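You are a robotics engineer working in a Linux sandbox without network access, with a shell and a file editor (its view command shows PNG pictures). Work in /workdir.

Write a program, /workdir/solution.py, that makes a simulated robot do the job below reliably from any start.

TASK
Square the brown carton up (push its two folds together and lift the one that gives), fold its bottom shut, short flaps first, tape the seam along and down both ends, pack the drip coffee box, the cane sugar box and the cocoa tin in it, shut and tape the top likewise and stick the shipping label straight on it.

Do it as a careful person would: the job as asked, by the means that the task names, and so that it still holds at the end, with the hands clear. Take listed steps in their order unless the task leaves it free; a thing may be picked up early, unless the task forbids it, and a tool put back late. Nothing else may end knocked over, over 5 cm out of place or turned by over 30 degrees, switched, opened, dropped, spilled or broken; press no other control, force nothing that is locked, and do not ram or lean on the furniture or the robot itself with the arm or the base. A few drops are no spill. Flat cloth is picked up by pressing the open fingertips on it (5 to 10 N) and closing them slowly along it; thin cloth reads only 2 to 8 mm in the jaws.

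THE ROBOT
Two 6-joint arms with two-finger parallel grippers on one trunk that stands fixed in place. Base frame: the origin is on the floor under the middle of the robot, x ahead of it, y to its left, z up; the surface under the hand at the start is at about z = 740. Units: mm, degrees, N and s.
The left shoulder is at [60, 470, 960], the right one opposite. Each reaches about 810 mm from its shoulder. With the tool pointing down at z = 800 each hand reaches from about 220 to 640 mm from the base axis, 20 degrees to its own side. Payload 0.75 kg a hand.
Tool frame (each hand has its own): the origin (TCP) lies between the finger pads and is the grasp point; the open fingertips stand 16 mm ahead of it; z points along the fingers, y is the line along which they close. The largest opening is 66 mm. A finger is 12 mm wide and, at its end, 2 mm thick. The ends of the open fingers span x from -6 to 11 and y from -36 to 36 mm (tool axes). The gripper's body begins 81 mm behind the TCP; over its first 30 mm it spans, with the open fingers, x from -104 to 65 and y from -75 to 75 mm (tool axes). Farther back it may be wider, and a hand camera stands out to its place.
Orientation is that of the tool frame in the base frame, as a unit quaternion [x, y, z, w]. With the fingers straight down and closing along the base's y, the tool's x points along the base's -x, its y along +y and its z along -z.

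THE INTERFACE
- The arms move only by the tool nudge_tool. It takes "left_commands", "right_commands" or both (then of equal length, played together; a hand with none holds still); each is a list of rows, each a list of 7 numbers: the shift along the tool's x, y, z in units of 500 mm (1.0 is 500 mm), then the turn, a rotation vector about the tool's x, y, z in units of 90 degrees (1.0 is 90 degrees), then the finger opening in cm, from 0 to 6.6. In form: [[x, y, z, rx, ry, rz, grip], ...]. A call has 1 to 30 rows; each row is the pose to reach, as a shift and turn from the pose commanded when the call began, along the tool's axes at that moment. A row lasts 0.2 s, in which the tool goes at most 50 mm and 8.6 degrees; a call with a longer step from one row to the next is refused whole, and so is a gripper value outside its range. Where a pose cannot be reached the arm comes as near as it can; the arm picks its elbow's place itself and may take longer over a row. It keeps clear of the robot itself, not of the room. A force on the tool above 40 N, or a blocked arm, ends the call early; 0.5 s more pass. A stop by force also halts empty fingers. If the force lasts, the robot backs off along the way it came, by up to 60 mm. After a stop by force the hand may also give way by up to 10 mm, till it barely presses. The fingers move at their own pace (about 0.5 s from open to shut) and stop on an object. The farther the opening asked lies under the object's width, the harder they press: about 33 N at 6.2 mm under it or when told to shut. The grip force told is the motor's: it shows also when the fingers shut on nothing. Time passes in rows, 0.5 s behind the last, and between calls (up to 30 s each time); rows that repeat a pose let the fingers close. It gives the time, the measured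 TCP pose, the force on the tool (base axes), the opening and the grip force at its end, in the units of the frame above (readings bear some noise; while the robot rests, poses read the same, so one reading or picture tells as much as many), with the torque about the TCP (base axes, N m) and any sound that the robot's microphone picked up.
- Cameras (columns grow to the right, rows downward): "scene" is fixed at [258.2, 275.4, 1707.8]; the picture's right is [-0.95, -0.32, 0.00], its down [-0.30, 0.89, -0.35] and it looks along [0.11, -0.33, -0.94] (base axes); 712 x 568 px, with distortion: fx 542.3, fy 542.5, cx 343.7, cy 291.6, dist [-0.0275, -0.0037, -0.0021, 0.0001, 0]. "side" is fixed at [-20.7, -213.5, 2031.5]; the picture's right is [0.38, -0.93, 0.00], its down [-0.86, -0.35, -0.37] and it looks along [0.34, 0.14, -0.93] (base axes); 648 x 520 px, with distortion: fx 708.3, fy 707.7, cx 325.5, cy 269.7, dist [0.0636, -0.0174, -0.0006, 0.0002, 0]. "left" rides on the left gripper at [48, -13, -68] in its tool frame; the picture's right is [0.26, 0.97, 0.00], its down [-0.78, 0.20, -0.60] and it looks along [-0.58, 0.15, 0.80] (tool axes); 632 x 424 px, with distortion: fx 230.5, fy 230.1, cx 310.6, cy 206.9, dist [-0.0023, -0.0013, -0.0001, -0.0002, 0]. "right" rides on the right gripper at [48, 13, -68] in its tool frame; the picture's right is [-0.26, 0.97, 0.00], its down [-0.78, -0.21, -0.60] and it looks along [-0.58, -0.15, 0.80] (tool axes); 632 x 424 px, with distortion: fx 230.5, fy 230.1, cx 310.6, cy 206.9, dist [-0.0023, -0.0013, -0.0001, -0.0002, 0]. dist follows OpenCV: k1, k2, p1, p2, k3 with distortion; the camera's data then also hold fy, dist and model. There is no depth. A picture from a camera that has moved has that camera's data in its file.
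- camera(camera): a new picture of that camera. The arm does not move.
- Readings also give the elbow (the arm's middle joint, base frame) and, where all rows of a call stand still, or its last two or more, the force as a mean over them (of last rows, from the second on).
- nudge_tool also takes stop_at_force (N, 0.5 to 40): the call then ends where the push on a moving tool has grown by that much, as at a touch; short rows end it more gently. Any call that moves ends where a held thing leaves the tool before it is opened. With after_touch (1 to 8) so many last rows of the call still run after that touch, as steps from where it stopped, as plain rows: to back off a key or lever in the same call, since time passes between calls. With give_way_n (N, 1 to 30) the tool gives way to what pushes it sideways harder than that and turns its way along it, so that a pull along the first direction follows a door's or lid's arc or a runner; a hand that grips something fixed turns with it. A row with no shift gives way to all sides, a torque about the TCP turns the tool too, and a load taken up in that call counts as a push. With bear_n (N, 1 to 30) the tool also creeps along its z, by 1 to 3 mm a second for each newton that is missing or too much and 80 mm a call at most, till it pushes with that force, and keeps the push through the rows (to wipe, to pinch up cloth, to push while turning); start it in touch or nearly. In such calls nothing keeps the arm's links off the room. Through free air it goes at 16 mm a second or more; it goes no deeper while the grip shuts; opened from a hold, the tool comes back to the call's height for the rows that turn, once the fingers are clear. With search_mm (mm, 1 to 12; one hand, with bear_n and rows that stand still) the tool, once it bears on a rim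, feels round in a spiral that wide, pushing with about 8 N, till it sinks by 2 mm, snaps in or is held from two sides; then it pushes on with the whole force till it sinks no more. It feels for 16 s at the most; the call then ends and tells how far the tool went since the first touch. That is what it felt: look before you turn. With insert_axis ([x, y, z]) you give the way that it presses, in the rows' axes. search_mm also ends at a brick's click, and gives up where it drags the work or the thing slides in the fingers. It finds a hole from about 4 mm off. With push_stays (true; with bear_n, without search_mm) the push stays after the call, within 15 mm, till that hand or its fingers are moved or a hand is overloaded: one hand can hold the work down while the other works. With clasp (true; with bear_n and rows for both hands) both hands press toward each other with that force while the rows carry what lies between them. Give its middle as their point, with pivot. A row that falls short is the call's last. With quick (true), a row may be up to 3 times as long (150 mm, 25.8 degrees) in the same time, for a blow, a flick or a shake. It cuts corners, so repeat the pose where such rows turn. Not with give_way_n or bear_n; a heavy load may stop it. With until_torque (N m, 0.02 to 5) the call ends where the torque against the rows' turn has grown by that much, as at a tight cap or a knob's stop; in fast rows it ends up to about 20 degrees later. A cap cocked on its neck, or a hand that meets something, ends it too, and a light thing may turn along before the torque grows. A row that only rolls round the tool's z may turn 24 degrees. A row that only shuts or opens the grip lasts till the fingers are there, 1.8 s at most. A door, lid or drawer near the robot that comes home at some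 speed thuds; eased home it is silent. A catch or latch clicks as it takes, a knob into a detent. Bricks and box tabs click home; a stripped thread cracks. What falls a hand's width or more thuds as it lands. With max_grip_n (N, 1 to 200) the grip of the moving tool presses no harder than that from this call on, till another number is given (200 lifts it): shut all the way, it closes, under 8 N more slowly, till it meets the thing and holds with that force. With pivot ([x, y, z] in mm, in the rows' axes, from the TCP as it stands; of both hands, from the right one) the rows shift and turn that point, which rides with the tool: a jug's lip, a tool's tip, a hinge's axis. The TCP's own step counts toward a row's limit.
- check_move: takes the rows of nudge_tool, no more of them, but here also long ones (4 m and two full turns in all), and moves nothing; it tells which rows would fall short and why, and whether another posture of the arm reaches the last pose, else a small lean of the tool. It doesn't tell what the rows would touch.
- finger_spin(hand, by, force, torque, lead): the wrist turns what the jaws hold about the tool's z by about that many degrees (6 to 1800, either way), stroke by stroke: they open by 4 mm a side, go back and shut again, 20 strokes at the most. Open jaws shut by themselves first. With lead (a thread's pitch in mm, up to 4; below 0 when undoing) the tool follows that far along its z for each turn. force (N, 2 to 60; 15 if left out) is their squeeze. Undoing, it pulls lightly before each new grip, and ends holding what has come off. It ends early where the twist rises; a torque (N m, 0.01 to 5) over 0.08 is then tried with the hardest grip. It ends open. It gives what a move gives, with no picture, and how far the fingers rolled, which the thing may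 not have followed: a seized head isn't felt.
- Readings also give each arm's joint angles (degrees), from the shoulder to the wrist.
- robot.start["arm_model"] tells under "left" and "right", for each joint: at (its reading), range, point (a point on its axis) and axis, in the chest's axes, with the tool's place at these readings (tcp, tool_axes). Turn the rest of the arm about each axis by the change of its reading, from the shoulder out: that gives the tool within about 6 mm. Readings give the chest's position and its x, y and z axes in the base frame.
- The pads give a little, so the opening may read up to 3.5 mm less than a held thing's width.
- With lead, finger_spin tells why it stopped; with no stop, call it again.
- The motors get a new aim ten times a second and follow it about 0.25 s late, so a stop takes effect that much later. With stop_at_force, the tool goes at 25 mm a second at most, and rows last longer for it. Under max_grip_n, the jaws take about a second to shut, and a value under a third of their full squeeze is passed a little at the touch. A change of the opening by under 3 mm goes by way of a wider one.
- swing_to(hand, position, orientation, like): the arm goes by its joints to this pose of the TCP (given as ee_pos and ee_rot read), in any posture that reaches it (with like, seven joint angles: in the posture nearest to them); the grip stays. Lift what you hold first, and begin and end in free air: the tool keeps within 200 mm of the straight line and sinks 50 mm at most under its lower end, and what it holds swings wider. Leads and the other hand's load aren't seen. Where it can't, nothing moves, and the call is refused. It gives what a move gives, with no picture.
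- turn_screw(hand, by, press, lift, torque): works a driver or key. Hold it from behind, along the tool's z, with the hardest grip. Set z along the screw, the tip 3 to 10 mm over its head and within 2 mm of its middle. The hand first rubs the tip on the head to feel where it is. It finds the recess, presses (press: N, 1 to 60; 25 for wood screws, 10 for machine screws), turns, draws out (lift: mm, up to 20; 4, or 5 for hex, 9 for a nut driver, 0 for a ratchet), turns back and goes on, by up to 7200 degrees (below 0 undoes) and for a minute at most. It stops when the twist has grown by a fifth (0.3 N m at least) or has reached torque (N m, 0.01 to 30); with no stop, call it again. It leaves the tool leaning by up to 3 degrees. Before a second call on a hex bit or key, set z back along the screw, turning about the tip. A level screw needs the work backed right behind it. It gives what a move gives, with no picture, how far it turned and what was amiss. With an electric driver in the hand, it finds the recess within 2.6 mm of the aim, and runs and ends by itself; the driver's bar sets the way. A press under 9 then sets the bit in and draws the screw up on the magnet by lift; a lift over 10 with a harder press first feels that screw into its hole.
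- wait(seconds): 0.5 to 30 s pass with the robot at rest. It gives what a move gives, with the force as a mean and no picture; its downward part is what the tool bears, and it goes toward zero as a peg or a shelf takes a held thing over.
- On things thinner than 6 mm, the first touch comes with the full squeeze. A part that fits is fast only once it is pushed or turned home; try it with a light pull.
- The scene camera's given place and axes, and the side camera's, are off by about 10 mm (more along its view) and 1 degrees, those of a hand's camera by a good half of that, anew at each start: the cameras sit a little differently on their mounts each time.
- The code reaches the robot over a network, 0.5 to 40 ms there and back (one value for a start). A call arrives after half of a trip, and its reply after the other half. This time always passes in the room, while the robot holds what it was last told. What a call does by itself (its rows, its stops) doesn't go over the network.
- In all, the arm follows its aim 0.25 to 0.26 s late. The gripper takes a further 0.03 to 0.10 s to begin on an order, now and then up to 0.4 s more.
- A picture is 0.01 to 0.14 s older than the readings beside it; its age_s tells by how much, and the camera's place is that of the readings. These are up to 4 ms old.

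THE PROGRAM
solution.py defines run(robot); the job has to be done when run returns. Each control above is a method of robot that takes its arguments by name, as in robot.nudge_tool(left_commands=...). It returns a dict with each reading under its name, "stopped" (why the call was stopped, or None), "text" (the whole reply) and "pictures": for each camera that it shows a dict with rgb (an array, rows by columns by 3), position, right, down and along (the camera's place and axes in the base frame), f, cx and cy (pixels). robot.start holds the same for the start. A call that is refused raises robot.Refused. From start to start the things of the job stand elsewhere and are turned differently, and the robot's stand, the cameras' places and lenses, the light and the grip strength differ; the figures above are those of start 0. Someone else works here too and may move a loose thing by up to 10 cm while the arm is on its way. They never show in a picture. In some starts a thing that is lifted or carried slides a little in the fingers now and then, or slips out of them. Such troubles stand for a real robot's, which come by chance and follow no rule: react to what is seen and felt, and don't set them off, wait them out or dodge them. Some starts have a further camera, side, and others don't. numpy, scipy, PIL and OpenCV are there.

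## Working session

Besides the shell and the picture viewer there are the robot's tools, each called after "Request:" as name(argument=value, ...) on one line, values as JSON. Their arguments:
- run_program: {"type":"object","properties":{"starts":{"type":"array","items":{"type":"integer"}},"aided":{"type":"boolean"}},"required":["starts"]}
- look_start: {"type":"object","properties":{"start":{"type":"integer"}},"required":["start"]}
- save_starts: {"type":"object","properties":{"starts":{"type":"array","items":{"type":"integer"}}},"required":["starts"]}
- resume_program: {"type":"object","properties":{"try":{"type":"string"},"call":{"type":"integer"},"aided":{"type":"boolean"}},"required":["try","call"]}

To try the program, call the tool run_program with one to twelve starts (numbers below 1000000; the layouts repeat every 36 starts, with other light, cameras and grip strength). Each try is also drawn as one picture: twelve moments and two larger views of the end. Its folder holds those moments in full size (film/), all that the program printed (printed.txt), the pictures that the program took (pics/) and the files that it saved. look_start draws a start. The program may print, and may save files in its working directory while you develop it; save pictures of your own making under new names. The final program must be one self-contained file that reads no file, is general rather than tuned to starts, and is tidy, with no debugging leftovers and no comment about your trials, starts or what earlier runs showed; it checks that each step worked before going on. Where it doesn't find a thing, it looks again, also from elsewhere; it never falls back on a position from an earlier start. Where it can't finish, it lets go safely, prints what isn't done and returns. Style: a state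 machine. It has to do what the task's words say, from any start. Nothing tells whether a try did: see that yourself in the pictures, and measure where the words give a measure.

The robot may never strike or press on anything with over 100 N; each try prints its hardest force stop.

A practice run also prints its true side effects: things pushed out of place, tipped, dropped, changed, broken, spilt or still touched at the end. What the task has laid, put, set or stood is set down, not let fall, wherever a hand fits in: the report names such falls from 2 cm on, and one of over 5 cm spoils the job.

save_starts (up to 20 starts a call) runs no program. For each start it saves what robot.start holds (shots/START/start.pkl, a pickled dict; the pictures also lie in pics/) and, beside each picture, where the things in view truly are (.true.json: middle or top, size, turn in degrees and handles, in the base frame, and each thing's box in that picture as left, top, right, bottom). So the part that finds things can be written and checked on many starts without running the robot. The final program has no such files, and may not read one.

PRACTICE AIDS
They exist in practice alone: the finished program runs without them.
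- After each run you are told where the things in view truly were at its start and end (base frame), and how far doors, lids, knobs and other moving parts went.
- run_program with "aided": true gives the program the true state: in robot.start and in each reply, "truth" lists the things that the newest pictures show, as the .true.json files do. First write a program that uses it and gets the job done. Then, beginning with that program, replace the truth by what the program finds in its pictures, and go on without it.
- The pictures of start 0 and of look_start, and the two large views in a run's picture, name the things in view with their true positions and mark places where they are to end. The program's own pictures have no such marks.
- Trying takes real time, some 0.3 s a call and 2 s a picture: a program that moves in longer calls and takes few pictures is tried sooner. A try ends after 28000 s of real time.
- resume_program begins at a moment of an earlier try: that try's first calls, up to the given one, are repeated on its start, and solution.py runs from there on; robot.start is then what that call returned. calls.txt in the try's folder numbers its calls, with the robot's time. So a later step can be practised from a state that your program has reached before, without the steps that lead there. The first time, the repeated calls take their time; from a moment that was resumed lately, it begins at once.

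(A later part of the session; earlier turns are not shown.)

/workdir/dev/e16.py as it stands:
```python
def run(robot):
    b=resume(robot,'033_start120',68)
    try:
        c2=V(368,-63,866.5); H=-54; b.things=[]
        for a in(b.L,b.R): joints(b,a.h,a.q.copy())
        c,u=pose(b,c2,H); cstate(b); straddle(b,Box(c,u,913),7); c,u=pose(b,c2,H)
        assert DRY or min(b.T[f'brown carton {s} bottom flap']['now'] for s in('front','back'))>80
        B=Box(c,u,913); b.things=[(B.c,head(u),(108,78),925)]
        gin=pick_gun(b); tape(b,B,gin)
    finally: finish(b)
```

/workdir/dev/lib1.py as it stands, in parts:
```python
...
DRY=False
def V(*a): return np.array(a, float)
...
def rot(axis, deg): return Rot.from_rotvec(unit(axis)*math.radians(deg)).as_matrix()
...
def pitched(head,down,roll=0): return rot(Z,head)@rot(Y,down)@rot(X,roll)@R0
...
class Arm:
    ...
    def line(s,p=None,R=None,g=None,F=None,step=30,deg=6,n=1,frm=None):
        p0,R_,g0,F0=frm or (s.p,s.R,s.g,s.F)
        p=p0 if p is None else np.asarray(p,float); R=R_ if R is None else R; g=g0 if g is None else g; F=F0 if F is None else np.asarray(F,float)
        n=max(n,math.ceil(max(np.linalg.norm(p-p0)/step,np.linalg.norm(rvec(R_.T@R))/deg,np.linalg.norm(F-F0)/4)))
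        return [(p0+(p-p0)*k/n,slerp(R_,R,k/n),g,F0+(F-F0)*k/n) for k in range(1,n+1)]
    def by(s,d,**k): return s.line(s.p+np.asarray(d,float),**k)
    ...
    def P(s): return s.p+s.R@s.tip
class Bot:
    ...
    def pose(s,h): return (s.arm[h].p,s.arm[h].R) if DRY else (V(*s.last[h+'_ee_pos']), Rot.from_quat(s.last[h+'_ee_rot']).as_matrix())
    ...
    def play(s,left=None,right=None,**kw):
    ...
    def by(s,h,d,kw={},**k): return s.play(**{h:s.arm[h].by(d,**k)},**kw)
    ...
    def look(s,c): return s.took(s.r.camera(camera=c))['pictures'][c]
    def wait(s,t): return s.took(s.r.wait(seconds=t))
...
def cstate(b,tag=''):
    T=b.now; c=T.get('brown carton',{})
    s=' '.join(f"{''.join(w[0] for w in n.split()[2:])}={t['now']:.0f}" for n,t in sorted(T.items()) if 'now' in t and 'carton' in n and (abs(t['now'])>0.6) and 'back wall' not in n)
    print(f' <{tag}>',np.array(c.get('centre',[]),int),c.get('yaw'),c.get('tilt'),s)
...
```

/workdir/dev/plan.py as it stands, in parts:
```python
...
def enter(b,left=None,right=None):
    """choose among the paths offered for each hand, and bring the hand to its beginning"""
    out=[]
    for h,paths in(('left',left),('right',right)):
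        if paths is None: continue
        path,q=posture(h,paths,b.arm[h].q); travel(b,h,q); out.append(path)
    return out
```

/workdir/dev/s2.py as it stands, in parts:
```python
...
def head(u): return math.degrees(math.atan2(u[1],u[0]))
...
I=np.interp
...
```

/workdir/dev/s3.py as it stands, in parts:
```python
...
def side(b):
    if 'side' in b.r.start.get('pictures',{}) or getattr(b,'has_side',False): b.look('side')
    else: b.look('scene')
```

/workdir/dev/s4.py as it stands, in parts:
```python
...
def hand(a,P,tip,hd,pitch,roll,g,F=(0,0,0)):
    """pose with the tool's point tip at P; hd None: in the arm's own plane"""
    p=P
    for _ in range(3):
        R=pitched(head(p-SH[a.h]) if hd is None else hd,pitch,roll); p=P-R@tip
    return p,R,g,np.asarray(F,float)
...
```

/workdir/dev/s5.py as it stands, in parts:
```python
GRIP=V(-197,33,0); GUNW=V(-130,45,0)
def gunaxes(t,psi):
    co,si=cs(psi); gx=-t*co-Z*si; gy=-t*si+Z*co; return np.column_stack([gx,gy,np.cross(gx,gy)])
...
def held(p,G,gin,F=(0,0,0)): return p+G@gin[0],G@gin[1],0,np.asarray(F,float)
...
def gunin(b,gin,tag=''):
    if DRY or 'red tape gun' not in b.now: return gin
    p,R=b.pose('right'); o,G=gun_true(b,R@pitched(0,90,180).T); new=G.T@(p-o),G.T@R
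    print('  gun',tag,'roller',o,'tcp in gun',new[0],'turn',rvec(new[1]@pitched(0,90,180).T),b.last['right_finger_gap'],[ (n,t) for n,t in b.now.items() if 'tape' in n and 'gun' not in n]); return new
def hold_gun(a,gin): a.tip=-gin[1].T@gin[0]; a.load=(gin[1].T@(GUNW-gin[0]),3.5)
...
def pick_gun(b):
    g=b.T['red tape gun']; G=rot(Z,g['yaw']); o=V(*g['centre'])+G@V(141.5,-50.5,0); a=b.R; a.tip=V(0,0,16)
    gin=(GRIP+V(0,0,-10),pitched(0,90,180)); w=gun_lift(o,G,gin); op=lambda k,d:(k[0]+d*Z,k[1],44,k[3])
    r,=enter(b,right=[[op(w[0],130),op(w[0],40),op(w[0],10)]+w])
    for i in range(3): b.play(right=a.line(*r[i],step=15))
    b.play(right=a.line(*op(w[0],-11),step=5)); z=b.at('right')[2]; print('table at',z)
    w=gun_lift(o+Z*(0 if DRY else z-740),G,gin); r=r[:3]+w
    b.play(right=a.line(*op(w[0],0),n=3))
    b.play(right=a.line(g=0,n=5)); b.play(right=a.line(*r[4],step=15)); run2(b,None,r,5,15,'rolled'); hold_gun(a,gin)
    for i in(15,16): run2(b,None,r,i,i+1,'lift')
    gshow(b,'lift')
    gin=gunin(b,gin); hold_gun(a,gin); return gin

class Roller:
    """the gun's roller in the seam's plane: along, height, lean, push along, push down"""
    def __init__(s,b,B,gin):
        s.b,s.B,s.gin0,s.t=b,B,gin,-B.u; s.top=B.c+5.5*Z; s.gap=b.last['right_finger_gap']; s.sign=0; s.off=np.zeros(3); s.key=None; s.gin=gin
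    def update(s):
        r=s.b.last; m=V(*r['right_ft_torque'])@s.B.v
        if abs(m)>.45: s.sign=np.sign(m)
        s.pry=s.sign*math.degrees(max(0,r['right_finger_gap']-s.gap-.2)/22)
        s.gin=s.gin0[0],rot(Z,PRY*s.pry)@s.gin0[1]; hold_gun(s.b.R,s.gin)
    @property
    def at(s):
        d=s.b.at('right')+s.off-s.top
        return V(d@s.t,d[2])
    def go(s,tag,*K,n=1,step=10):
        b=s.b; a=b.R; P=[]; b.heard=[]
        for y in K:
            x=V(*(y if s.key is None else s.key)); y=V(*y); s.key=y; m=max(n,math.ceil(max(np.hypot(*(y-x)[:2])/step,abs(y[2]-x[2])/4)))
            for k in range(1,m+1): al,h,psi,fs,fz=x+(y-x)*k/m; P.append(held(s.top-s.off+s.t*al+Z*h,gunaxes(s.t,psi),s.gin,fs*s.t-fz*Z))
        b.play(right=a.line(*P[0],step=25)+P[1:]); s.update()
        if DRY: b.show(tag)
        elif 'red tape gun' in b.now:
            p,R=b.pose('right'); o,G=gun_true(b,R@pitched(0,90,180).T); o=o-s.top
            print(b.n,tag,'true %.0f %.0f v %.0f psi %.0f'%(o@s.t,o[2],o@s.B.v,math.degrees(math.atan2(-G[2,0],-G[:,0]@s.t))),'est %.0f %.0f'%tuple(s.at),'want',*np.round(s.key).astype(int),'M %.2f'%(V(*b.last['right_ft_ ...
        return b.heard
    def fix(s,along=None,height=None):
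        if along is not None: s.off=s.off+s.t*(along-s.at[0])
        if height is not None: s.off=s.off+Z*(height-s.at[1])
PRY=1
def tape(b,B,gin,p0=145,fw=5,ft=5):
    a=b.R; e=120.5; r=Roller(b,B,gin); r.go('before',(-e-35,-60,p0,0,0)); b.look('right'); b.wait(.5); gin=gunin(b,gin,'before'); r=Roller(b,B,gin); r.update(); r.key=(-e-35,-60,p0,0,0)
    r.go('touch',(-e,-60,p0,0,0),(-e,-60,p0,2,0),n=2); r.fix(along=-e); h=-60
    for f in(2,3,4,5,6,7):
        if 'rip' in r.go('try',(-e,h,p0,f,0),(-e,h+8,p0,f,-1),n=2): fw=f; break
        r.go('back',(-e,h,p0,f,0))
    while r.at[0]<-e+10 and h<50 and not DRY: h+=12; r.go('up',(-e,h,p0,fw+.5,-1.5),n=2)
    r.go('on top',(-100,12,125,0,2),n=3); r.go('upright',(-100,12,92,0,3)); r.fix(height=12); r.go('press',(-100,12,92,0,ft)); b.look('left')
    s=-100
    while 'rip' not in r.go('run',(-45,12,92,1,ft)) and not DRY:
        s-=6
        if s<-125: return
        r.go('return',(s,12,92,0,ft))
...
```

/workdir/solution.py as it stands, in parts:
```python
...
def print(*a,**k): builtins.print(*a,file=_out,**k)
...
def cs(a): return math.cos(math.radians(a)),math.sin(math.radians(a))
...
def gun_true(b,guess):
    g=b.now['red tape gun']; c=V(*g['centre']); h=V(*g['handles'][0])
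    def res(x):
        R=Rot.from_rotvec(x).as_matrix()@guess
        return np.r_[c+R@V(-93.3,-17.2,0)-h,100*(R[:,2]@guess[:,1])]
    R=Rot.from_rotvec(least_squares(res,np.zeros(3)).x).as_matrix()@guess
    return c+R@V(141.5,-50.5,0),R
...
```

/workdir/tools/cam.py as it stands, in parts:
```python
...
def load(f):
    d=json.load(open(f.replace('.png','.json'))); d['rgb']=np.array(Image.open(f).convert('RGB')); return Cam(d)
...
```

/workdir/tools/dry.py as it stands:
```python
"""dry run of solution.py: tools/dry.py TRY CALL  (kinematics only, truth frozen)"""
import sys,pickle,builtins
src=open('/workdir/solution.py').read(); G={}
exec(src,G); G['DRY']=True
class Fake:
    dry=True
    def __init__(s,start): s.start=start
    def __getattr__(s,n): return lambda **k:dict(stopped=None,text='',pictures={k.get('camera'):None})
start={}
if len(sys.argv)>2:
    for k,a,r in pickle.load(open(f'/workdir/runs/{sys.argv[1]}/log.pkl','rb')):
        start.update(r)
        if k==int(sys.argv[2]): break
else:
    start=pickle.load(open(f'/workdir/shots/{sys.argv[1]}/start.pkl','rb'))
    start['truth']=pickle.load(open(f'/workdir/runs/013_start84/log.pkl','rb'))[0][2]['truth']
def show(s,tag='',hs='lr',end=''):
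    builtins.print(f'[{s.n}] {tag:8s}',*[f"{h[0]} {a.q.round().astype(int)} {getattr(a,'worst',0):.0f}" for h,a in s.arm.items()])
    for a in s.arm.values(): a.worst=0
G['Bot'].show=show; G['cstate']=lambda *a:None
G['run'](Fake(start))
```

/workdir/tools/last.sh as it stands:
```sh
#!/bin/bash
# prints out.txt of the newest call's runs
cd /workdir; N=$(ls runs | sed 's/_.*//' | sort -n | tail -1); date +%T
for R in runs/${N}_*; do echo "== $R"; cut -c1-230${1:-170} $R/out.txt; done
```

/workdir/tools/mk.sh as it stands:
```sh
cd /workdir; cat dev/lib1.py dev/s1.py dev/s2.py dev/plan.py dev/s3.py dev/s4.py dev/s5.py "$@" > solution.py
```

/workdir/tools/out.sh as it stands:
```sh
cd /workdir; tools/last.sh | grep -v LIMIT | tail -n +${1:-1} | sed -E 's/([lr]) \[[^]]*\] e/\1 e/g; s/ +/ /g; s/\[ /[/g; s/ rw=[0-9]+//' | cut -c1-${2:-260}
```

View /workdir/view/a.png

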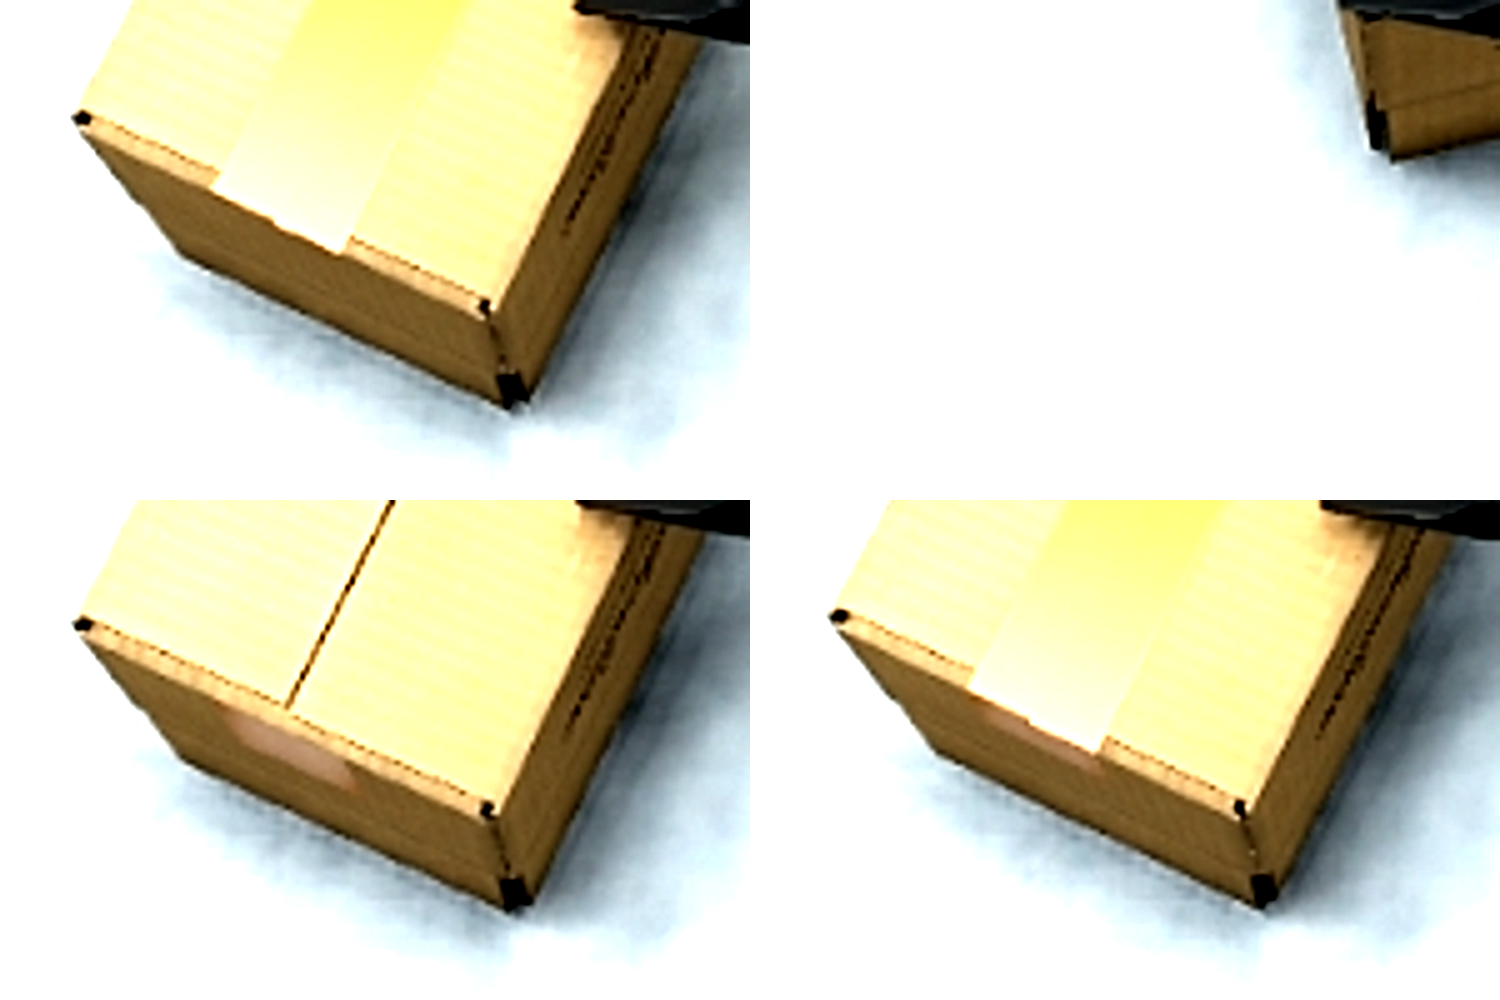

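```bash
cd /workdir; python3 - <<'E'
s=open('dev/s5.py').read()
i=s.index('def tape(b,B,gin')
s=s[:i]+'''def tape(b,B,gin,p0=145,p1=28,fw=6,ft=5):
    a=b.R; e=120.5; h=-55; r=Roller(b,B,gin); r.go('before',(-e-35,h,p0,0,0)); b.look('right'); b.wait(.5); gin=gunin(b,gin,'before'); r=Roller(b,B,gin); r.update(); r.key=(-e-35,h,p0,0,0)
    r.go('touch',(-e,h,p0,0,0),(-e,h,p0,2,0),n=2); r.fix(along=-e)
    for f in(4,6,8,10):
        if 'rip' in r.go('try',(-e,h,p0,f,0),n=2): break
    while r.at[0]<-e+12 and h<50 and not DRY: h+=10; r.go('up',(-e,h,p0,I(h,[-45,-20],[f,fw]),-1.5),n=2)
    r.go('on top',(-100,12,125,0,2),n=3); r.go('upright',(-100,12,92,0,3)); r.fix(height=12); r.go('press',(-100,12,92,0,ft)); b.look('left')
    r.go('half',(-20,12,92,1,ft))
    L=b.L; mid=V(0,0,16); hd=head(B.u)-58
    b.play(L.line(*hand(L,B.at(-55,0,40),mid,None,45,0,66),step=12)); cstate(b,'left off')
    b.play(L.line(*hand(L,B.at(-70,90,60),mid,hd,32,0,0))); b.play(L.line(*hand(L,B.at(0,62,25),mid,hd,32,0,0))); b.play(L.line(*hand(L,B.at(0,62,6),mid,hd,32,0,0,-10*Z),step=6)); b.show('pin',end=''); cstate(b)
    for s,psi in((10,76),(35,60),(60,44),(85,p1)): r.go('run',(s,12,psi,1,ft)); r.fix(height=12)
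    while r.at[1]>8.5 and s<150 and not DRY: s+=5; r.go('edge',(s,12,p1,1,ft),n=2)
    r.fix(along=108.5+math.sqrt(144-np.clip(r.at[1],0,12)**2)); r.key=(*r.at,p1,1,ft)
    r.go('round',(e+4,-6,p1,0,1),n=2)
    h=-6
    while r.at[1]>-2 and h>-20 and not DRY: h-=4; r.go('round',(e-h,-6,p1,0,1),n=2)
    r.go('wall',(e,-8,p1,-2,1),n=3); r.fix(along=e)
    for h in(-10,-20,-30,-40,-50,-56): r.go('down',(e,h,p1,-5,1),n=2)
    b.look('side')
    for psi in range(p1+4,65,4):
        if 'snap' in r.go('cut',(e,h,psi,-3,0)): break
    r.go('away',(e+40,h,psi,0,0)); r.go('away',(e+60,60,70,0,0),step=20); b.look('side')
    b.play(L.by(60*Z,F=(0,0,0),g=66)); cstate(b); b.play(right=a.line(a.p+V(100,-350,60),pitched(30,0,0)))
    enter(b,[[hand(L,B.at(-150,0,40),mid,None,80,0,66)]]); b.look('left'); b.look('scene')
    return gin
'''
open('dev/s5.py','w').write(s)
E
tools/mk.sh dev/e16.py; python3 tools/dry.py 033_start120 68 | grep -i -E 'limit|room|clear|error|Trace' | head
```

```text
(no output)
```

Request:
resume_program(try="033_start120", call=68, aided=true)

```text
start 120: the program ran to its end; ended at 254 s after 106 calls; force stops 0; side effects: mo gun is still touched; picture: runs/039_start120/film.png
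truly, at the start (base frame, mm): brown carton middle [433.0, -47.0, 742.0], turned -90.0 degrees; drip coffee box middle [317.0, 152.0, 761.0], turned -160.0 degrees; brown carton inside top [388.0, -47.0, 818.0], turned -90.0 degrees; cane sugar box middle [403.0, 263.0, 755.0], turned -139.0 degrees; cocoa tin middle [599.0, 94.0, 760.0], turned 92.0 degrees; shipping label middle [531.0, 258.0, 815.0], turned -90.0 degrees; brown carton front bottom flap middle [344.0, -47.0, 742.0], turned to 0.0 degrees (shut 90.0, open 0.0); brown carton left bottom flap middle [348.0, -17.0, 748.0], turned to 0.0 degrees (shut 90.0, open 0.0); brown carton back bottom flap middle [344.0, -197.0, 751.0], turned to 0.0 degrees (shut 90.0, open 0.0); brown carton left wall middle [433.0, -17.0, 748.0], turned to 2.0 degrees (shut 90.0, open 0.0); brown carton back wall middle [433.0, -197.0, 751.0], turned to 178.0 degrees (shut 90.0, open 0.0); brown carton left top flap middle [518.0, -17.0, 748.0], turned to 0.0 degrees (shut 90.0, open 0.0); brown carton front top flap middle [522.0, -47.0, 742.0], turned to 0.0 degrees (shut 90.0, open 0.0); brown carton back top flap middle [522.0, -197.0, 751.0], turned to 0.0 degrees (shut 90.0, open 0.0); label feeder middle [564.0, 258.0, 777.0], turned -90.0 degrees
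truly, at the end (base frame, mm): brown carton middle [241.0, -1.0, 866.0], turned -52.0 degrees; drip coffee box middle [299.0, 207.0, 761.0], turned 177.0 degrees; brown carton inside top [301.0, 47.0, 911.0], turned -52.0 degrees; cane sugar box middle [403.0, 263.0, 755.0], turned -139.0 degrees; cocoa tin middle [599.0, 94.0, 760.0], turned 92.0 degrees; shipping label middle [531.0, 258.0, 815.0], turned -90.0 degrees; brown carton front bottom flap middle [271.0, 23.0, 918.0], turned to 88.9 degrees (shut 90.0, open 0.0); brown carton left bottom flap middle [257.0, 104.0, 913.0], turned to 90.0 degrees (shut 90.0, open 0.0); brown carton back bottom flap middle [327.0, 76.0, 917.0], turned to 90.3 degrees (shut 90.0, open 0.0); red tape gun middle [347.0, -210.0, 1155.0], turned 52.0 degrees; brown carton right bottom flap middle [340.0, -5.0, 913.0], turned to 90.0 degrees (shut 90.0, open 0.0); brown carton left wall middle [232.0, 133.0, 866.0], turned to 92.4 degrees (shut 90.0, open 0.0); brown carton back wall middle [357.0, 100.0, 866.0], turned to 87.6 degrees (shut 90.0, open 0.0); brown carton right wall middle [365.0, -34.0, 866.0], turned to 92.4 degrees (shut 90.0, open 0.0); brown carton left top flap middle [233.0, 132.0, 782.0], turned to 1.3 degrees (shut 90.0, open 0.0); brown carton back top flap middle [356.0, 99.0, 778.0], turned to 0.9 degrees (shut 90.0, open 0.0)
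truly, parts that move: brown carton front bottom flap turns from 90 (shut) to 0 (open) degrees: 0 at the start, 0 to 90.3 on the way, 88.9 at the end; brown carton left bottom flap turns from 90 (shut) to 0 (open) degrees: 0 at the start, 0 to 90 on the way, 90 at the end; brown carton back bottom flap turns from 90 (shut) to 0 (open) degrees: 0 at the start, 0 to 90.3 on the way, 90.3 at the end; brown carton left wall turns from 90 (shut) to 0 (open) degrees: 2 at the start, 2 to 92.4 on the way, 92.4 at the end; brown carton back wall turns from 90 (shut) to 0 (open) degrees: 178 at the start, 87.6 to 178 on the way, 87.6 at the end; brown carton left top flap turns from 90 (shut) to 0 (open) degrees: 0 at the start, 0 to 1.3 on the way, 1.3 at the end; brown carton front top flap turns from 90 (shut) to 0 (open) degrees: 0 at the start, -0.8 to 1.7 on the way, -0.8 at the end; brown carton back top flap turns from 90 (shut) to 0 (open) degrees: 0 at the start, -1.1 to 1.4 on the way, 0.9 at the end
```

```bash
cd /workdir; tools/out.sh 14 130; cat > tools/ends.py <<'E'
import sys,glob
from PIL import Image
import numpy as np
d=sorted(glob.glob('runs/*'))[-1]
a=Image.open(sorted(glob.glob(d+'/pics/*side.png'))[-1]).convert('RGB').crop((180,110,400,330)).resize((550,550),Image.LANCZOS)
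a=Image.fromarray(np.clip((np.array(a)-40.)*1.6,0,255).astype('uint8'))
b=Image.open(sorted(glob.glob(d+'/pics/*left.png'))[-1]).crop((190,80,440,330)).resize((550,550),Image.LANCZOS)
m=Image.new('RGB',(1100,550)); m.paste(a,(0,0)); m.paste(b,(550,0)); m.save('view/a.png')
E
python3 tools/ends.py
```

```text
 gun roller [527.1 -430.8 858. ] tcp in gun [-203.4 23.8 -3.4] turn [0.1 -2.9 4.2] 21.9 []
96 before true -168 -49 v 6 psi 145 est -155 -58 want -156 -55 145 0 0 M -0.29 pry 0.0
 gun before roller [469.3 -193.9 869.8] tcp in gun [-187.8 23.2 -5.6] turn [0.2 -5.5 4.2] 21.9 []
99 touch true -121 -58 v -0 psi 145 est -122 -57 want -120 -55 145 2 0 M -0.34 pry 0.0
100 try true -122 -60 v -2 psi 145 est -120 -57 want -120 -55 145 4 0 M -0.62 pry -0.0
101 try true -122 -59 v -1 psi 145 est -119 -55 want -120 -55 145 6 0 M -0.71 pry -0.0
102 try true -122 -60 v -2 psi 144 est -118 -55 want -120 -55 145 8 0 M -0.73 pry -0.0
103 try true -121 -63 v -4 psi 143 est -117 -56 want -120 -55 145 10 0 M -0.79 pry -0.5
104 up true -121 -65 v -3 psi 139 est -115 -52 want -120 -45 145 10 -2 M -0.92 pry -3.6
105 up true -122 -58 v -3 psi 138 est -114 -43 want -120 -35 145 8 -2 M -0.77 pry -6.5
106 up true -122 -41 v -0 psi 140 est -114 -23 want -120 -25 145 7 -2 M -0.87 pry -6.8 rip
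107 up true -122 -30 v 0 psi 140 est -115 -14 want -120 -15 145 6 -2 M -0.68 pry -7.3
108 up true -121 -17 v 1 psi 141 est -114 -1 want -120 -5 145 6 -2 M -0.84 pry -6.8 rip
109 up true -122 -9 v 0 psi 140 est -115 6 want -120 5 145 6 -2 M -0.64 pry -7.3
110 up true -115 5 v -0 psi 141 est -108 21 want -120 15 145 6 -2 M -0.35 pry -7.3 rip
111 on top true -115 5 v -0 psi 123 est -106 21 want -100 12 125 0 2 M -0.11 pry -4.4
112 upright true -115 5 v -3 psi 92 est -106 22 want -100 12 92 0 3 M -0.41 pry -1.6
113 press true -120 1 v -7 psi 89 est -112 7 want -100 12 92 0 5 M -0.28 pry -1.6
115 half true -123 -9 v -2 psi 70 est -104 0 want -20 12 92 1 5 M -1.43 pry -15.6 rip
 <left off> [236 -13 866] -55.0 90 bbf=89 fbf=90 ftf=1 lbf=90 lw=89 rbf=90
[119] pin l e[-0.1 -3.5 7.2] F[3 1 20] r e[-4.1 -3.6 -11.2] F[0 -3 -5] <> [238 -14 868] -55.0 90 bbf=89 fbf=89 ftf=1 lbf=90 lw=89 
120 run true -8 -19 v 30 psi 77 est 9 -1 want 10 12 76 1 5 M -0.97 pry -8.1
121 run true -12 -22 v 27 psi 55 est 15 4 want 35 12 60 1 5 M -0.71 pry -7.6
122 run true -12 -9 v 28 psi 35 est 21 17 want 60 12 44 1 5 M -1.04 pry -10.4
123 run true 36 12 v 25 psi 19 est 69 28 want 85 12 28 1 5 M -0.83 pry -15.4
124 edge true 62 13 v 24 psi 24 est 96 11 want 90 12 28 1 5 M -0.70 pry -14.6 rip
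125 edge true 61 14 v 24 psi 23 est 97 11 want 95 12 28 1 5 M -0.44 pry -14.6
126 edge true 66 14 v 24 psi 23 est 102 11 want 100 12 28 1 5 M -0.46 pry -14.6
127 edge true 71 14 v 24 psi 23 est 105 11 want 105 12 28 1 5 M -0.54 pry -14.6
128 edge true 76 14 v 24 psi 23 est 111 11 want 110 12 28 1 5 M -0.43 pry -14.6
129 edge true 82 13 v 24 psi 23 est 116 11 want 115 12 28 1 5 M -0.48 pry -14.6 rip
130 edge true 86 14 v 24 psi 23 est 121 11 want 120 12 28 1 5 M -0.55 pry -14.6
131 edge true 91 13 v 24 psi 23 est 125 11 want 125 12 28 1 5 M -0.51 pry -14.6
132 edge true 98 11 v 25 psi 24 est 130 11 want 130 12 28 1 5 M -0.55 pry -14.6 rip
133 edge true 103 13 v 27 psi 23 est 136 11 want 135 12 28 1 5 M -0.56 pry -14.6
134 edge true 107 13 v 24 psi 23 est 141 10 want 140 12 28 1 5 M -0.50 pry -14.6
135 edge true 114 13 v 25 psi 23 est 147 10 want 145 12 28 1 5 M -0.53 pry -14.6
136 edge true 118 11 v 24 psi 24 est 152 10 want 150 12 28 1 5 M -0.48 pry -14.6
137 round true 124 13 v 30 psi 23 est 122 9 want 124 -6 28 0 1 M -0.75 pry -14.3
138 round true 127 12 v 31 psi 22 est 125 8 want 130 -6 28 0 1 M -0.60 pry -14.3
139 round true 132 12 v 33 psi 22 est 129 8 want 134 -6 28 0 1 M -0.54 pry -14.6
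140 round true 138 12 v 32 psi 22 est 134 8 want 138 -6 28 0 1 M -0.55 pry -14.3
141 round true 142 12 v 32 psi 22 est 138 8 want 142 -6 28 0 1 M -0.57 pry -14.3
142 wall true 116 12 v 33 psi 22 est 112 9 want 120 -8 28 -2 1 M -0.54 pry -14.6
143 down true 94 11 v 40 psi 21 est 100 8 want 120 -10 28 -5 1 M -0.79 pry -14.3
144 down true 90 11 v 38 psi 19 est 97 7 want 120 -20 28 -5 1 M -1.24 pry -14.3
145 down true 88 12 v 41 psi 18 est 95 6 want 120 -30 28 -5 1 M -1.79 pry -14.6
146 down true 84 13 v 40 psi 15 est 90 11 want 120 -40 28 -5 1 M -2.21 pry -18.0
147 down true 84 12 v 43 psi 14 est 84 22 want 120 -50 28 -5 1 M -2.73 pry -26.0
148 down true 80 13 v 42 psi 14 est 76 54 want 120 -56 28 -5 1 M -3.56 pry -42.5
STOP 150 stopped in row 3 (right hand): the arm was blocked; the commanded pose is now the measured one
151 cut true 82 12 v 45 psi 18 est 76 44 want 120 -56 32 -3 0 M -0.94 pry -35.4
STOP 152 stopped in row 5 (right hand): the arm was blocked; the commanded pose is now the measured one
153 cut true 87 14 v 42 psi 24 est 79 47 want 120 -56 36 -3 0 M -0.78 pry -35.9
STOP 154 stopped in row 4 (right hand): the arm was blocked; the commanded pose is now the measured one
155 cut true 96 13 v 40 psi 31 est 86 41 want 120 -56 40 -3 0 M -0.85 pry -32.6
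STOP 156 stopped in row 4 (right hand): the arm was blocked; the commanded pose is now the measured one
157 cut true 99 13 v 39 psi 31 est 84 43 want 120 -56 44 -3 0 M -0.86 pry -34.9
STOP 158 stopped in row 4 (right hand): the arm was blocked; the commanded pose is now the measured one
159 cut true 107 13 v 42 psi 42 est 82 41 want 120 -56 48 -3 0 M -0.77 pry -33.9
STOP 160 stopped in row 3 (right hand): the arm was blocked; the commanded pose is now the measured one
161 cut true 112 14 v 42 psi 42 est 79 44 want 120 -56 52 -3 0 M -0.84 pry -38.0
STOP 162 stopped in row 4 (right hand): the arm was blocked; the commanded pose is now the measured one
163 cut true 159 15 v 55 psi 66 est 147 16 want 120 -56 56 -3 0 M -0.59 pry -16.9
164 cut true 145 16 v 58 psi 56 est 128 9 want 120 -56 60 -3 0 M -1.56 pry -16.9
165 cut true 134 17 v 60 psi 58 est 112 10 want 120 -56 64 -3 0 M -1.34 pry -20.3
166 away true 157 17 v 71 psi 56 est 122 14 want 160 -56 64 0 0 M -2.50 pry -27.6
167 away true 308 59 v 48 psi 101 est 271 47 want 180 60 70 0 0 M 0.05 pry -0.0 snap
 <> [241 -1 866] -52.0 90 bbf=90 btf=1 fbf=89 lbf=90 lw=92 rbf=90
calls 174 t 254.4
```

View /workdir/view/a.png

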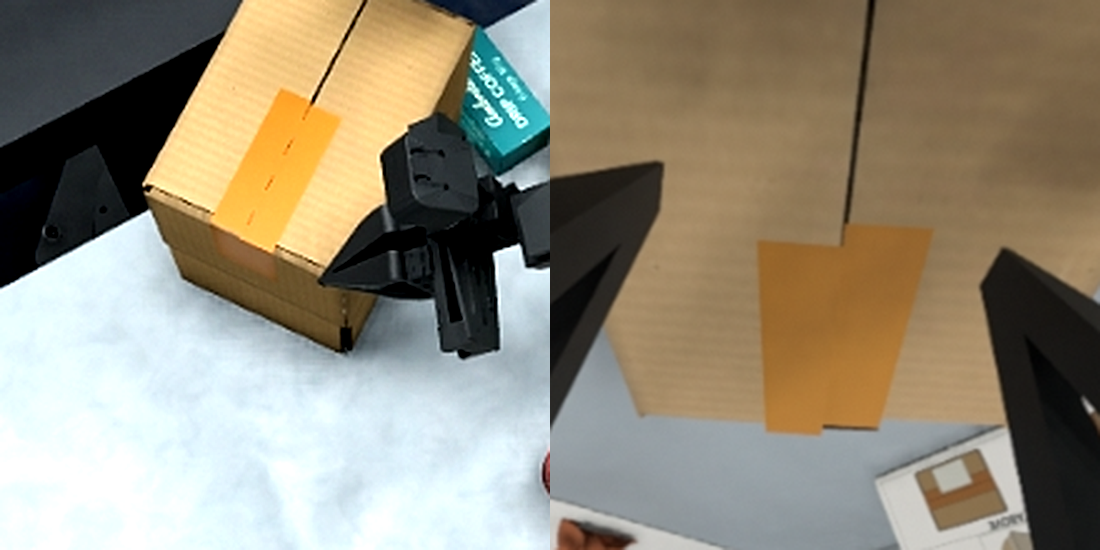

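```bash
cd /workdir; cat > /tmp/a.py <<'E'
import sys,pickle; sys.path.insert(0,'/workdir')
from solution import *
class Fk: pass
for run in('038_start120','039_start120'):
    L=pickle.load(open(f'/workdir/runs/{run}/log.pkl','rb')); print(run)
    u=V(*cs(-53.5),0); t=-u; v=np.cross(Z,u)
    for n,a,r in L:
        if n<93 or n>(136 if '38' in run else 126): continue
        T=r.get('truth') or []; T=T['things'] if isinstance(T,dict) else T; b=Fk(); b.now={x['name']:x for x in T}
        if 'red tape gun' not in b.now or 'right_ee_pos' not in r: continue
        p=V(*r['right_ee_pos']); R=Rot.from_quat(r['right_ee_rot']).as_matrix(); G0=R@pitched(0,90,180).T
        o,G=gun_true(b,G0); ps=lambda G:math.degrees(math.atan2(-G[2,0],-G[:,0]@t))
        e=o+G@V(-197,28,-4)-p
        print(n,'psi read %.0f'%ps(G0),'d %.1f'%(ps(G)-ps(G0)),'gap %.1f'%r['right_finger_gap'],'M %.2f'%(V(*r['right_ft_torque'])@v),'grip err t,z,v %.0f %.0f %.0f'%(e@t,e[2],e@v),'yaw %.1f'%math.degrees(math.asin(G[:,0]@v)-math.asin(G0[:,0]@v)),'F %.0f %.0f'%(V(*r['right_contact_force'])@t,r['right_contact_force'][2]))
E
python3 /tmp/a.py
```

```text
038_start120
93 psi read 90 d 1.4 gap 21.8 M 0.07 grip err t,z,v -4 -6 -1 yaw 5.6 F 1 -7
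95 psi read 90 d 1.7 gap 21.8 M 0.02 grip err t,z,v -4 -5 -1 yaw 5.6 F -0 -9
96 psi read 140 d 4.0 gap 21.8 M -0.26 grip err t,z,v -10 2 -2 yaw 5.8 F 2 -2
98 psi read 140 d 3.6 gap 21.8 M -0.27 grip err t,z,v -11 2 -2 yaw 6.6 F 2 -2
99 psi read 141 d 3.8 gap 21.7 M -0.39 grip err t,z,v -11 1 -2 yaw 6.5 F -5 -7
100 psi read 142 d 3.8 gap 22.1 M -0.43 grip err t,z,v -11 2 -1 yaw 6.7 F -1 -8
101 psi read 141 d 3.4 gap 22.1 M -0.29 grip err t,z,v -11 2 -2 yaw 6.1 F -0 -1
102 psi read 142 d 3.9 gap 22.1 M -0.65 grip err t,z,v -11 2 -2 yaw 6.0 F -2 -8
103 psi read 142 d 3.5 gap 22.1 M -0.42 grip err t,z,v -11 1 -2 yaw 6.5 F -3 -1
104 psi read 142 d 3.4 gap 22.2 M -0.66 grip err t,z,v -11 2 -2 yaw 5.9 F -3 -9
105 psi read 142 d 3.2 gap 22.2 M -0.40 grip err t,z,v -11 1 -2 yaw 6.4 F -3 -1
106 psi read 142 d 1.7 gap 22.2 M -0.71 grip err t,z,v -10 2 -2 yaw 5.9 F -3 -9
107 psi read 142 d 2.1 gap 22.2 M -0.43 grip err t,z,v -11 1 -2 yaw 6.8 F -2 -1
108 psi read 142 d 0.7 gap 22.2 M -0.81 grip err t,z,v -10 1 -2 yaw 6.4 F -5 -8
109 psi read 142 d 0.9 gap 22.2 M -0.46 grip err t,z,v -11 1 -2 yaw 6.4 F -4 -1
110 psi read 142 d -0.1 gap 22.4 M -0.76 grip err t,z,v -10 1 -2 yaw 6.3 F -4 -9
111 psi read 143 d 0.1 gap 22.4 M -0.56 grip err t,z,v -10 1 -2 yaw 6.9 F -4 0
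112 psi read 143 d -0.8 gap 22.5 M -0.61 grip err t,z,v -10 1 -2 yaw 7.4 F -4 -9
113 psi read 143 d -0.8 gap 22.5 M -0.56 grip err t,z,v -10 1 -2 yaw 7.3 F -2 -9
114 psi read 143 d -0.9 gap 22.5 M -0.78 grip err t,z,v -9 1 -2 yaw 6.9 F -3 -9
115 psi read 143 d -0.7 gap 22.5 M -0.64 grip err t,z,v -10 2 -2 yaw 6.8 F -4 -9
116 psi read 144 d -1.0 gap 22.5 M -0.50 grip err t,z,v -10 1 -2 yaw 7.2 F -3 -7
117 psi read 144 d -0.5 gap 22.8 M -0.27 grip err t,z,v -10 2 -2 yaw 7.1 F -1 -9
118 psi read 124 d 4.3 gap 21.8 M 0.23 grip err t,z,v -9 -0 -2 yaw 6.2 F -3 -3
119 psi read 89 d 6.9 gap 21.8 M 0.33 grip err t,z,v -6 -5 -1 yaw 5.2 F -0 1
120 psi read 89 d 6.2 gap 21.8 M 0.33 grip err t,z,v -5 -5 -1 yaw 5.7 F -2 -1
122 psi read 89 d 7.0 gap 21.8 M 0.25 grip err t,z,v -3 -4 -1 yaw 5.9 F -2 1
123 psi read 89 d 6.9 gap 21.8 M 0.24 grip err t,z,v -3 -5 -1 yaw 6.1 F -3 -1
124 psi read 89 d 6.4 gap 21.8 M 0.28 grip err t,z,v -3 -5 -0 yaw 5.8 F -2 -0
125 psi read 89 d 6.3 gap 21.8 M 0.29 grip err t,z,v -3 -5 -1 yaw 5.8 F -1 -1
126 psi read 89 d 6.8 gap 21.8 M 0.31 grip err t,z,v -3 -5 -0 yaw 6.3 F -1 -1
127 psi read 89 d 6.8 gap 21.8 M 0.27 grip err t,z,v -3 -5 -1 yaw 6.3 F -2 -1
128 psi read 77 d 6.7 gap 21.8 M 0.12 grip err t,z,v -3 -4 1 yaw 6.2 F -4 3
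129 psi read 77 d 6.5 gap 21.8 M 0.07 grip err t,z,v -3 -4 1 yaw 6.6 F -4 0
130 psi read 76 d 6.1 gap 21.8 M 0.05 grip err t,z,v -3 -4 1 yaw 6.2 F -4 0
131 psi read 76 d 6.5 gap 21.8 M 0.07 grip err t,z,v -3 -4 1 yaw 6.5 F -3 1
132 psi read 77 d 6.2 gap 21.8 M 0.42 grip err t,z,v -3 -4 2 yaw 5.7 F -2 -3
133 psi read 76 d 6.6 gap 21.8 M 0.14 grip err t,z,v -3 -4 2 yaw 6.4 F -5 -6
134 psi read 25 d 6.5 gap 21.8 M 0.47 grip err t,z,v -6 -7 4 yaw 7.0 F -6 -4
135 psi read 24 d 5.4 gap 21.8 M -0.37 grip err t,z,v -5 -7 4 yaw 7.0 F 1 2
136 psi read 24 d 5.5 gap 21.6 M -0.05 grip err t,z,v -5 -7 4 yaw 7.0 F 4 2
039_start120
93 psi read 90 d 2.1 gap 21.9 M 0.07 grip err t,z,v -4 -7 -2 yaw 5.2 F 1 -8
95 psi read 90 d 1.7 gap 21.9 M 0.04 grip err t,z,v -4 -7 -1 yaw 4.8 F 0 -8
96 psi read 141 d 4.0 gap 21.9 M -0.29 grip err t,z,v -10 2 -2 yaw 5.9 F 2 -3
98 psi read 141 d 4.2 gap 21.9 M -0.29 grip err t,z,v -10 1 -2 yaw 5.5 F 2 -2
99 psi read 141 d 4.2 gap 22.0 M -0.34 grip err t,z,v -10 1 -2 yaw 5.4 F -5 -8
100 psi read 141 d 3.6 gap 22.0 M -0.62 grip err t,z,v -10 1 -2 yaw 5.6 F -3 -6
101 psi read 141 d 3.4 gap 22.0 M -0.71 grip err t,z,v -10 1 -1 yaw 5.6 F -5 -5
102 psi read 141 d 2.7 gap 22.1 M -0.73 grip err t,z,v -10 1 -2 yaw 5.3 F -6 -7
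103 psi read 141 d 1.6 gap 22.3 M -0.79 grip err t,z,v -10 1 -2 yaw 5.3 F -7 -5
104 psi read 142 d -3.0 gap 23.5 M -0.92 grip err t,z,v -8 -0 -2 yaw 5.4 F -7 -8
105 psi read 145 d -6.8 gap 24.6 M -0.78 grip err t,z,v -9 -0 -2 yaw 5.5 F -5 -8
106 psi read 148 d -7.8 gap 24.7 M -0.87 grip err t,z,v -8 -1 -2 yaw 6.0 F -5 -9
107 psi read 148 d -7.8 gap 24.9 M -0.68 grip err t,z,v -8 -0 -2 yaw 5.9 F -3 -8
108 psi read 148 d -7.4 gap 24.7 M -0.84 grip err t,z,v -8 0 -1 yaw 6.2 F -4 -9
109 psi read 148 d -7.7 gap 24.9 M -0.64 grip err t,z,v -8 0 -2 yaw 5.9 F -3 -8
110 psi read 149 d -8.0 gap 24.9 M -0.35 grip err t,z,v -8 1 -2 yaw 6.0 F -2 -8
111 psi read 127 d -4.1 gap 23.8 M -0.11 grip err t,z,v -7 -2 -2 yaw 4.2 F -6 -0
112 psi read 91 d 0.5 gap 22.7 M -0.42 grip err t,z,v -6 -6 -2 yaw 3.3 F -4 -0
113 psi read 88 d 0.4 gap 22.7 M -0.28 grip err t,z,v -5 -7 -1 yaw 3.8 F -4 -5
115 psi read 86 d -15.9 gap 28.1 M -1.44 grip err t,z,v -6 -11 -2 yaw 4.4 F -10 -5
116 psi read 89 d 5.5 gap 21.5 M -0.04 grip err t,z,v -2 -16 -1 yaw 13.7 F -2 -5
117 psi read 89 d 5.5 gap 21.5 M -0.05 grip err t,z,v -2 -15 -1 yaw 13.7 F -1 -5
118 psi read 89 d 5.5 gap 21.5 M -0.02 grip err t,z,v -2 -15 -1 yaw 13.6 F -2 -5
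119 psi read 88 d 5.5 gap 21.5 M -0.21 grip err t,z,v -2 -16 -2 yaw 14.0 F -2 -5
120 psi read 86 d -8.3 gap 25.2 M -0.97 grip err t,z,v -5 -19 0 yaw 12.6 F -9 -5
121 psi read 63 d -7.9 gap 25.0 M -0.71 grip err t,z,v -12 -19 0 yaw 12.6 F -9 -3
122 psi read 46 d -11.0 gap 26.1 M -1.04 grip err t,z,v -17 -16 1 yaw 11.2 F -10 1
123 psi read 34 d -14.7 gap 28.0 M -0.83 grip err t,z,v -19 -13 2 yaw 11.2 F -5 2
124 psi read 39 d -15.1 gap 27.7 M -0.70 grip err t,z,v -19 -13 3 yaw 11.0 F -5 1
125 psi read 39 d -15.4 gap 27.7 M -0.44 grip err t,z,v -19 -14 3 yaw 10.9 F -6 0
126 psi read 39 d -15.4 gap 27.7 M -0.47 grip err t,z,v -19 -13 4 yaw 11.0 F -7 1
```

```bash
cd /workdir; python3 - <<'E'
s=open('dev/s5.py').read()
i=s.index('class Roller:')
s=s[:i].replace("GRIP=V(-197,33,0)","GRIP=V(-197,36,0)").replace("gin=(GRIP+V(0,0,-10),pitched(0,90,180)); w=","gin=(GRIP+V(0,0,-10),rot(Z,4.5)@pitched(0,90,180)); w=").replace("gin=gunin(b,gin); hold_gun(a,gin); return gin","gunin(b,gin); return GRIP+V(0,0,-3),gin[1]")+'''class Roller:
    """the gun's roller in the seam's plane: along, height, lean, push along, push down"""
    def __init__(s,b,B,gin):
        s.b,s.B,s.gin0,s.t=b,B,gin,-B.u; s.top=B.c+5.5*Z; s.gap=b.last['right_finger_gap']; s.side=-1; s.off=np.zeros(3); s.key=None; s.slope=0; s.update()
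    def update(s):
        s.pry=s.side*(3.5+2.7*max(0,s.b.last['right_finger_gap']-s.gap-.4))
        s.gin=s.gin0[0],rot(Z,s.pry)@s.gin0[1]; hold_gun(s.b.R,s.gin)
    @property
    def at(s):
        d=s.b.at('right')+s.off-s.top
        return V(d@s.t,d[2])
    def true(s):
        p,R=s.b.pose('right'); o,G=gun_true(s.b,R@pitched(0,90,180).T); o=o-s.top
        return o@s.t,o[2],o@s.B.v,math.degrees(math.atan2(-G[2,0],-G[:,0]@s.t))
    def go(s,tag,*K,n=2,step=10):
        b=s.b; a=b.R; P=[]; b.heard=[]
        for y in K:
            x=V(*(y if s.key is None else s.key)); y=V(*y); s.key=y; m=max(n,math.ceil(max(np.hypot(*(y-x)[:2])/step,abs(y[2]-x[2])/4)))
            for k in range(1,m+1): al,h,psi,fs,fz=x+(y-x)*k/m; P.append(held(s.top-s.off+s.t*al+Z*h-s.B.v*s.slope*cs(psi)[0],gunaxes(s.t,psi),s.gin,fs*s.t-fz*Z))
        b.play(right=a.line(*P[0],step=12)+P[1:]); s.update()
        if DRY: b.show(tag)
        elif 'red tape gun' in b.now:
            print(b.n,tag,'true %.0f %.0f v %.0f psi %.0f'%s.true(),'est %.0f %.0f'%tuple(s.at),'want',*np.round(s.key).astype(int),'M %.2f'%(V(*b.last['right_ft_torque'])@s.B.v),'pry %.1f'%s.pry,*b.heard)
        return b.heard
    def fix(s,axis,value):
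        d=s.at[axis]-value; s.off=s.off-(s.t,Z)[axis]*d; return d
    def settle(s,axis,key):
        for _ in range(6):
            s.go('settle',key)
            if abs(s.fix(axis,key[axis]))<2: return True
    def follow(s,axis,sense,keys):
        """roll on till the surface falls away; how far it fell"""
        fell=0
        for key,armed in keys:
            s.go('roll',key); d=max(0,sense*s.fix(axis,key[axis]))
            if armed and(d>3.5 or d+fell>5): return d+fell
            fell=d if d>1.2 else 0
        return 6
def tape(b,B,gin,p0=145,p1=28,fw=5,ft=5):
    a=b.R; e=120.5; h0=-62; r=Roller(b,B,gin); rise=lambda d:math.sqrt(144-max(0,12-d)**2); v=[]
    for key in((-100,45,95,0,0),(-e-5,45,p0,0,0)):
        r.go('hover',key); b.look('left'); b.wait(.5); v.append(0 if DRY else r.true()[2]-(b.at('right')-a.P)@B.v)
    r.slope=(v[1]-v[0])/(cs(p0)[0]-cs(95)[0]); r.off=r.off+B.v*(v[0]-r.slope*cs(95)[0]); print('lateral',v)
    r.go('before',(-e-35,30,p0,0,0),(-e-35,h0,p0,0,0),step=20); r.go('near',(-e-12,h0,p0,0,0)); r.settle(0,(-e,h0,p0,4,0))
    d=r.follow(0,1,[((-e,h,p0,I(h,[h0+20,h0+35],[8,6]),-1.5),h>-28) for h in range(h0,40,8)])
    r.fix(0,-e+d); r.fix(1,rise(d)); r.key=(*r.at,*r.key[2:])
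    r.go('upright',(-108,20,p0,0,0),(-102,22,95,0,0)); r.settle(1,(-99,12,92,0,4)); b.look('left')
    for s in(-80,-50,-20): r.go('run',(s,12,92,1,ft)); r.fix(1,12)
    L=b.L; mid=V(0,0,16); hd=head(B.u)-58
    b.play(L.line(*hand(L,B.at(-55,0,40),mid,None,45,0,66),step=12)); cstate(b,'left off')
    b.play(L.line(*hand(L,B.at(-70,90,60),mid,hd,32,0,0))); b.play(L.line(*hand(L,B.at(0,62,25),mid,hd,32,0,0))); b.play(L.line(*hand(L,B.at(0,62,6),mid,hd,32,0,0,-10*Z),step=6)); b.show('pin',end=''); cstate(b); b.look('left')
    for s,psi in((5,76),(30,60),(55,44),(78,p1)): r.go('run',(s,12,psi,1,ft)); r.fix(1,12)
    d=r.follow(1,-1,[((s,12,p1,1,ft),s>85) for s in range(84,150,6)])
    r.fix(1,12-d); r.fix(0,108.5+rise(d)); r.key=(*r.at,*r.key[2:])
    r.go('round',(e+5,4,p1,0,1),(e+6,-5,p1,0,0)); r.side=1; r.update(); r.settle(0,(e,-9,p1,-4,0))
    for h in(-9,-20,-32,-44,-56): r.go('down',(e,h,p1,-fw,1)); r.fix(0,e)
    b.look('side')
    for psi in range(p1+4,65,4):
        if 'snap' in r.go('cut',(e,h,psi,-3,0)): break
    r.go('away',(e+40,h,psi,0,0)); r.go('away',(e+60,60,70,0,0),step=20); b.look('side')
    b.play(L.by(60*Z,F=(0,0,0),g=66)); cstate(b); b.play(right=a.line(a.p+V(100,-350,60),pitched(30,0,0)))
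    enter(b,[[hand(L,B.at(-150,0,40),mid,None,80,0,66)]]); b.look('left'); b.look('scene')
    return gin
'''
open('dev/s5.py','w').write(s)
E
tools/mk.sh dev/e16.py; python3 tools/dry.py 033_start120 68 2>&1| grep -i -E 'limit|room|clear|error|Trace' | head
```

```text
(no output)
```

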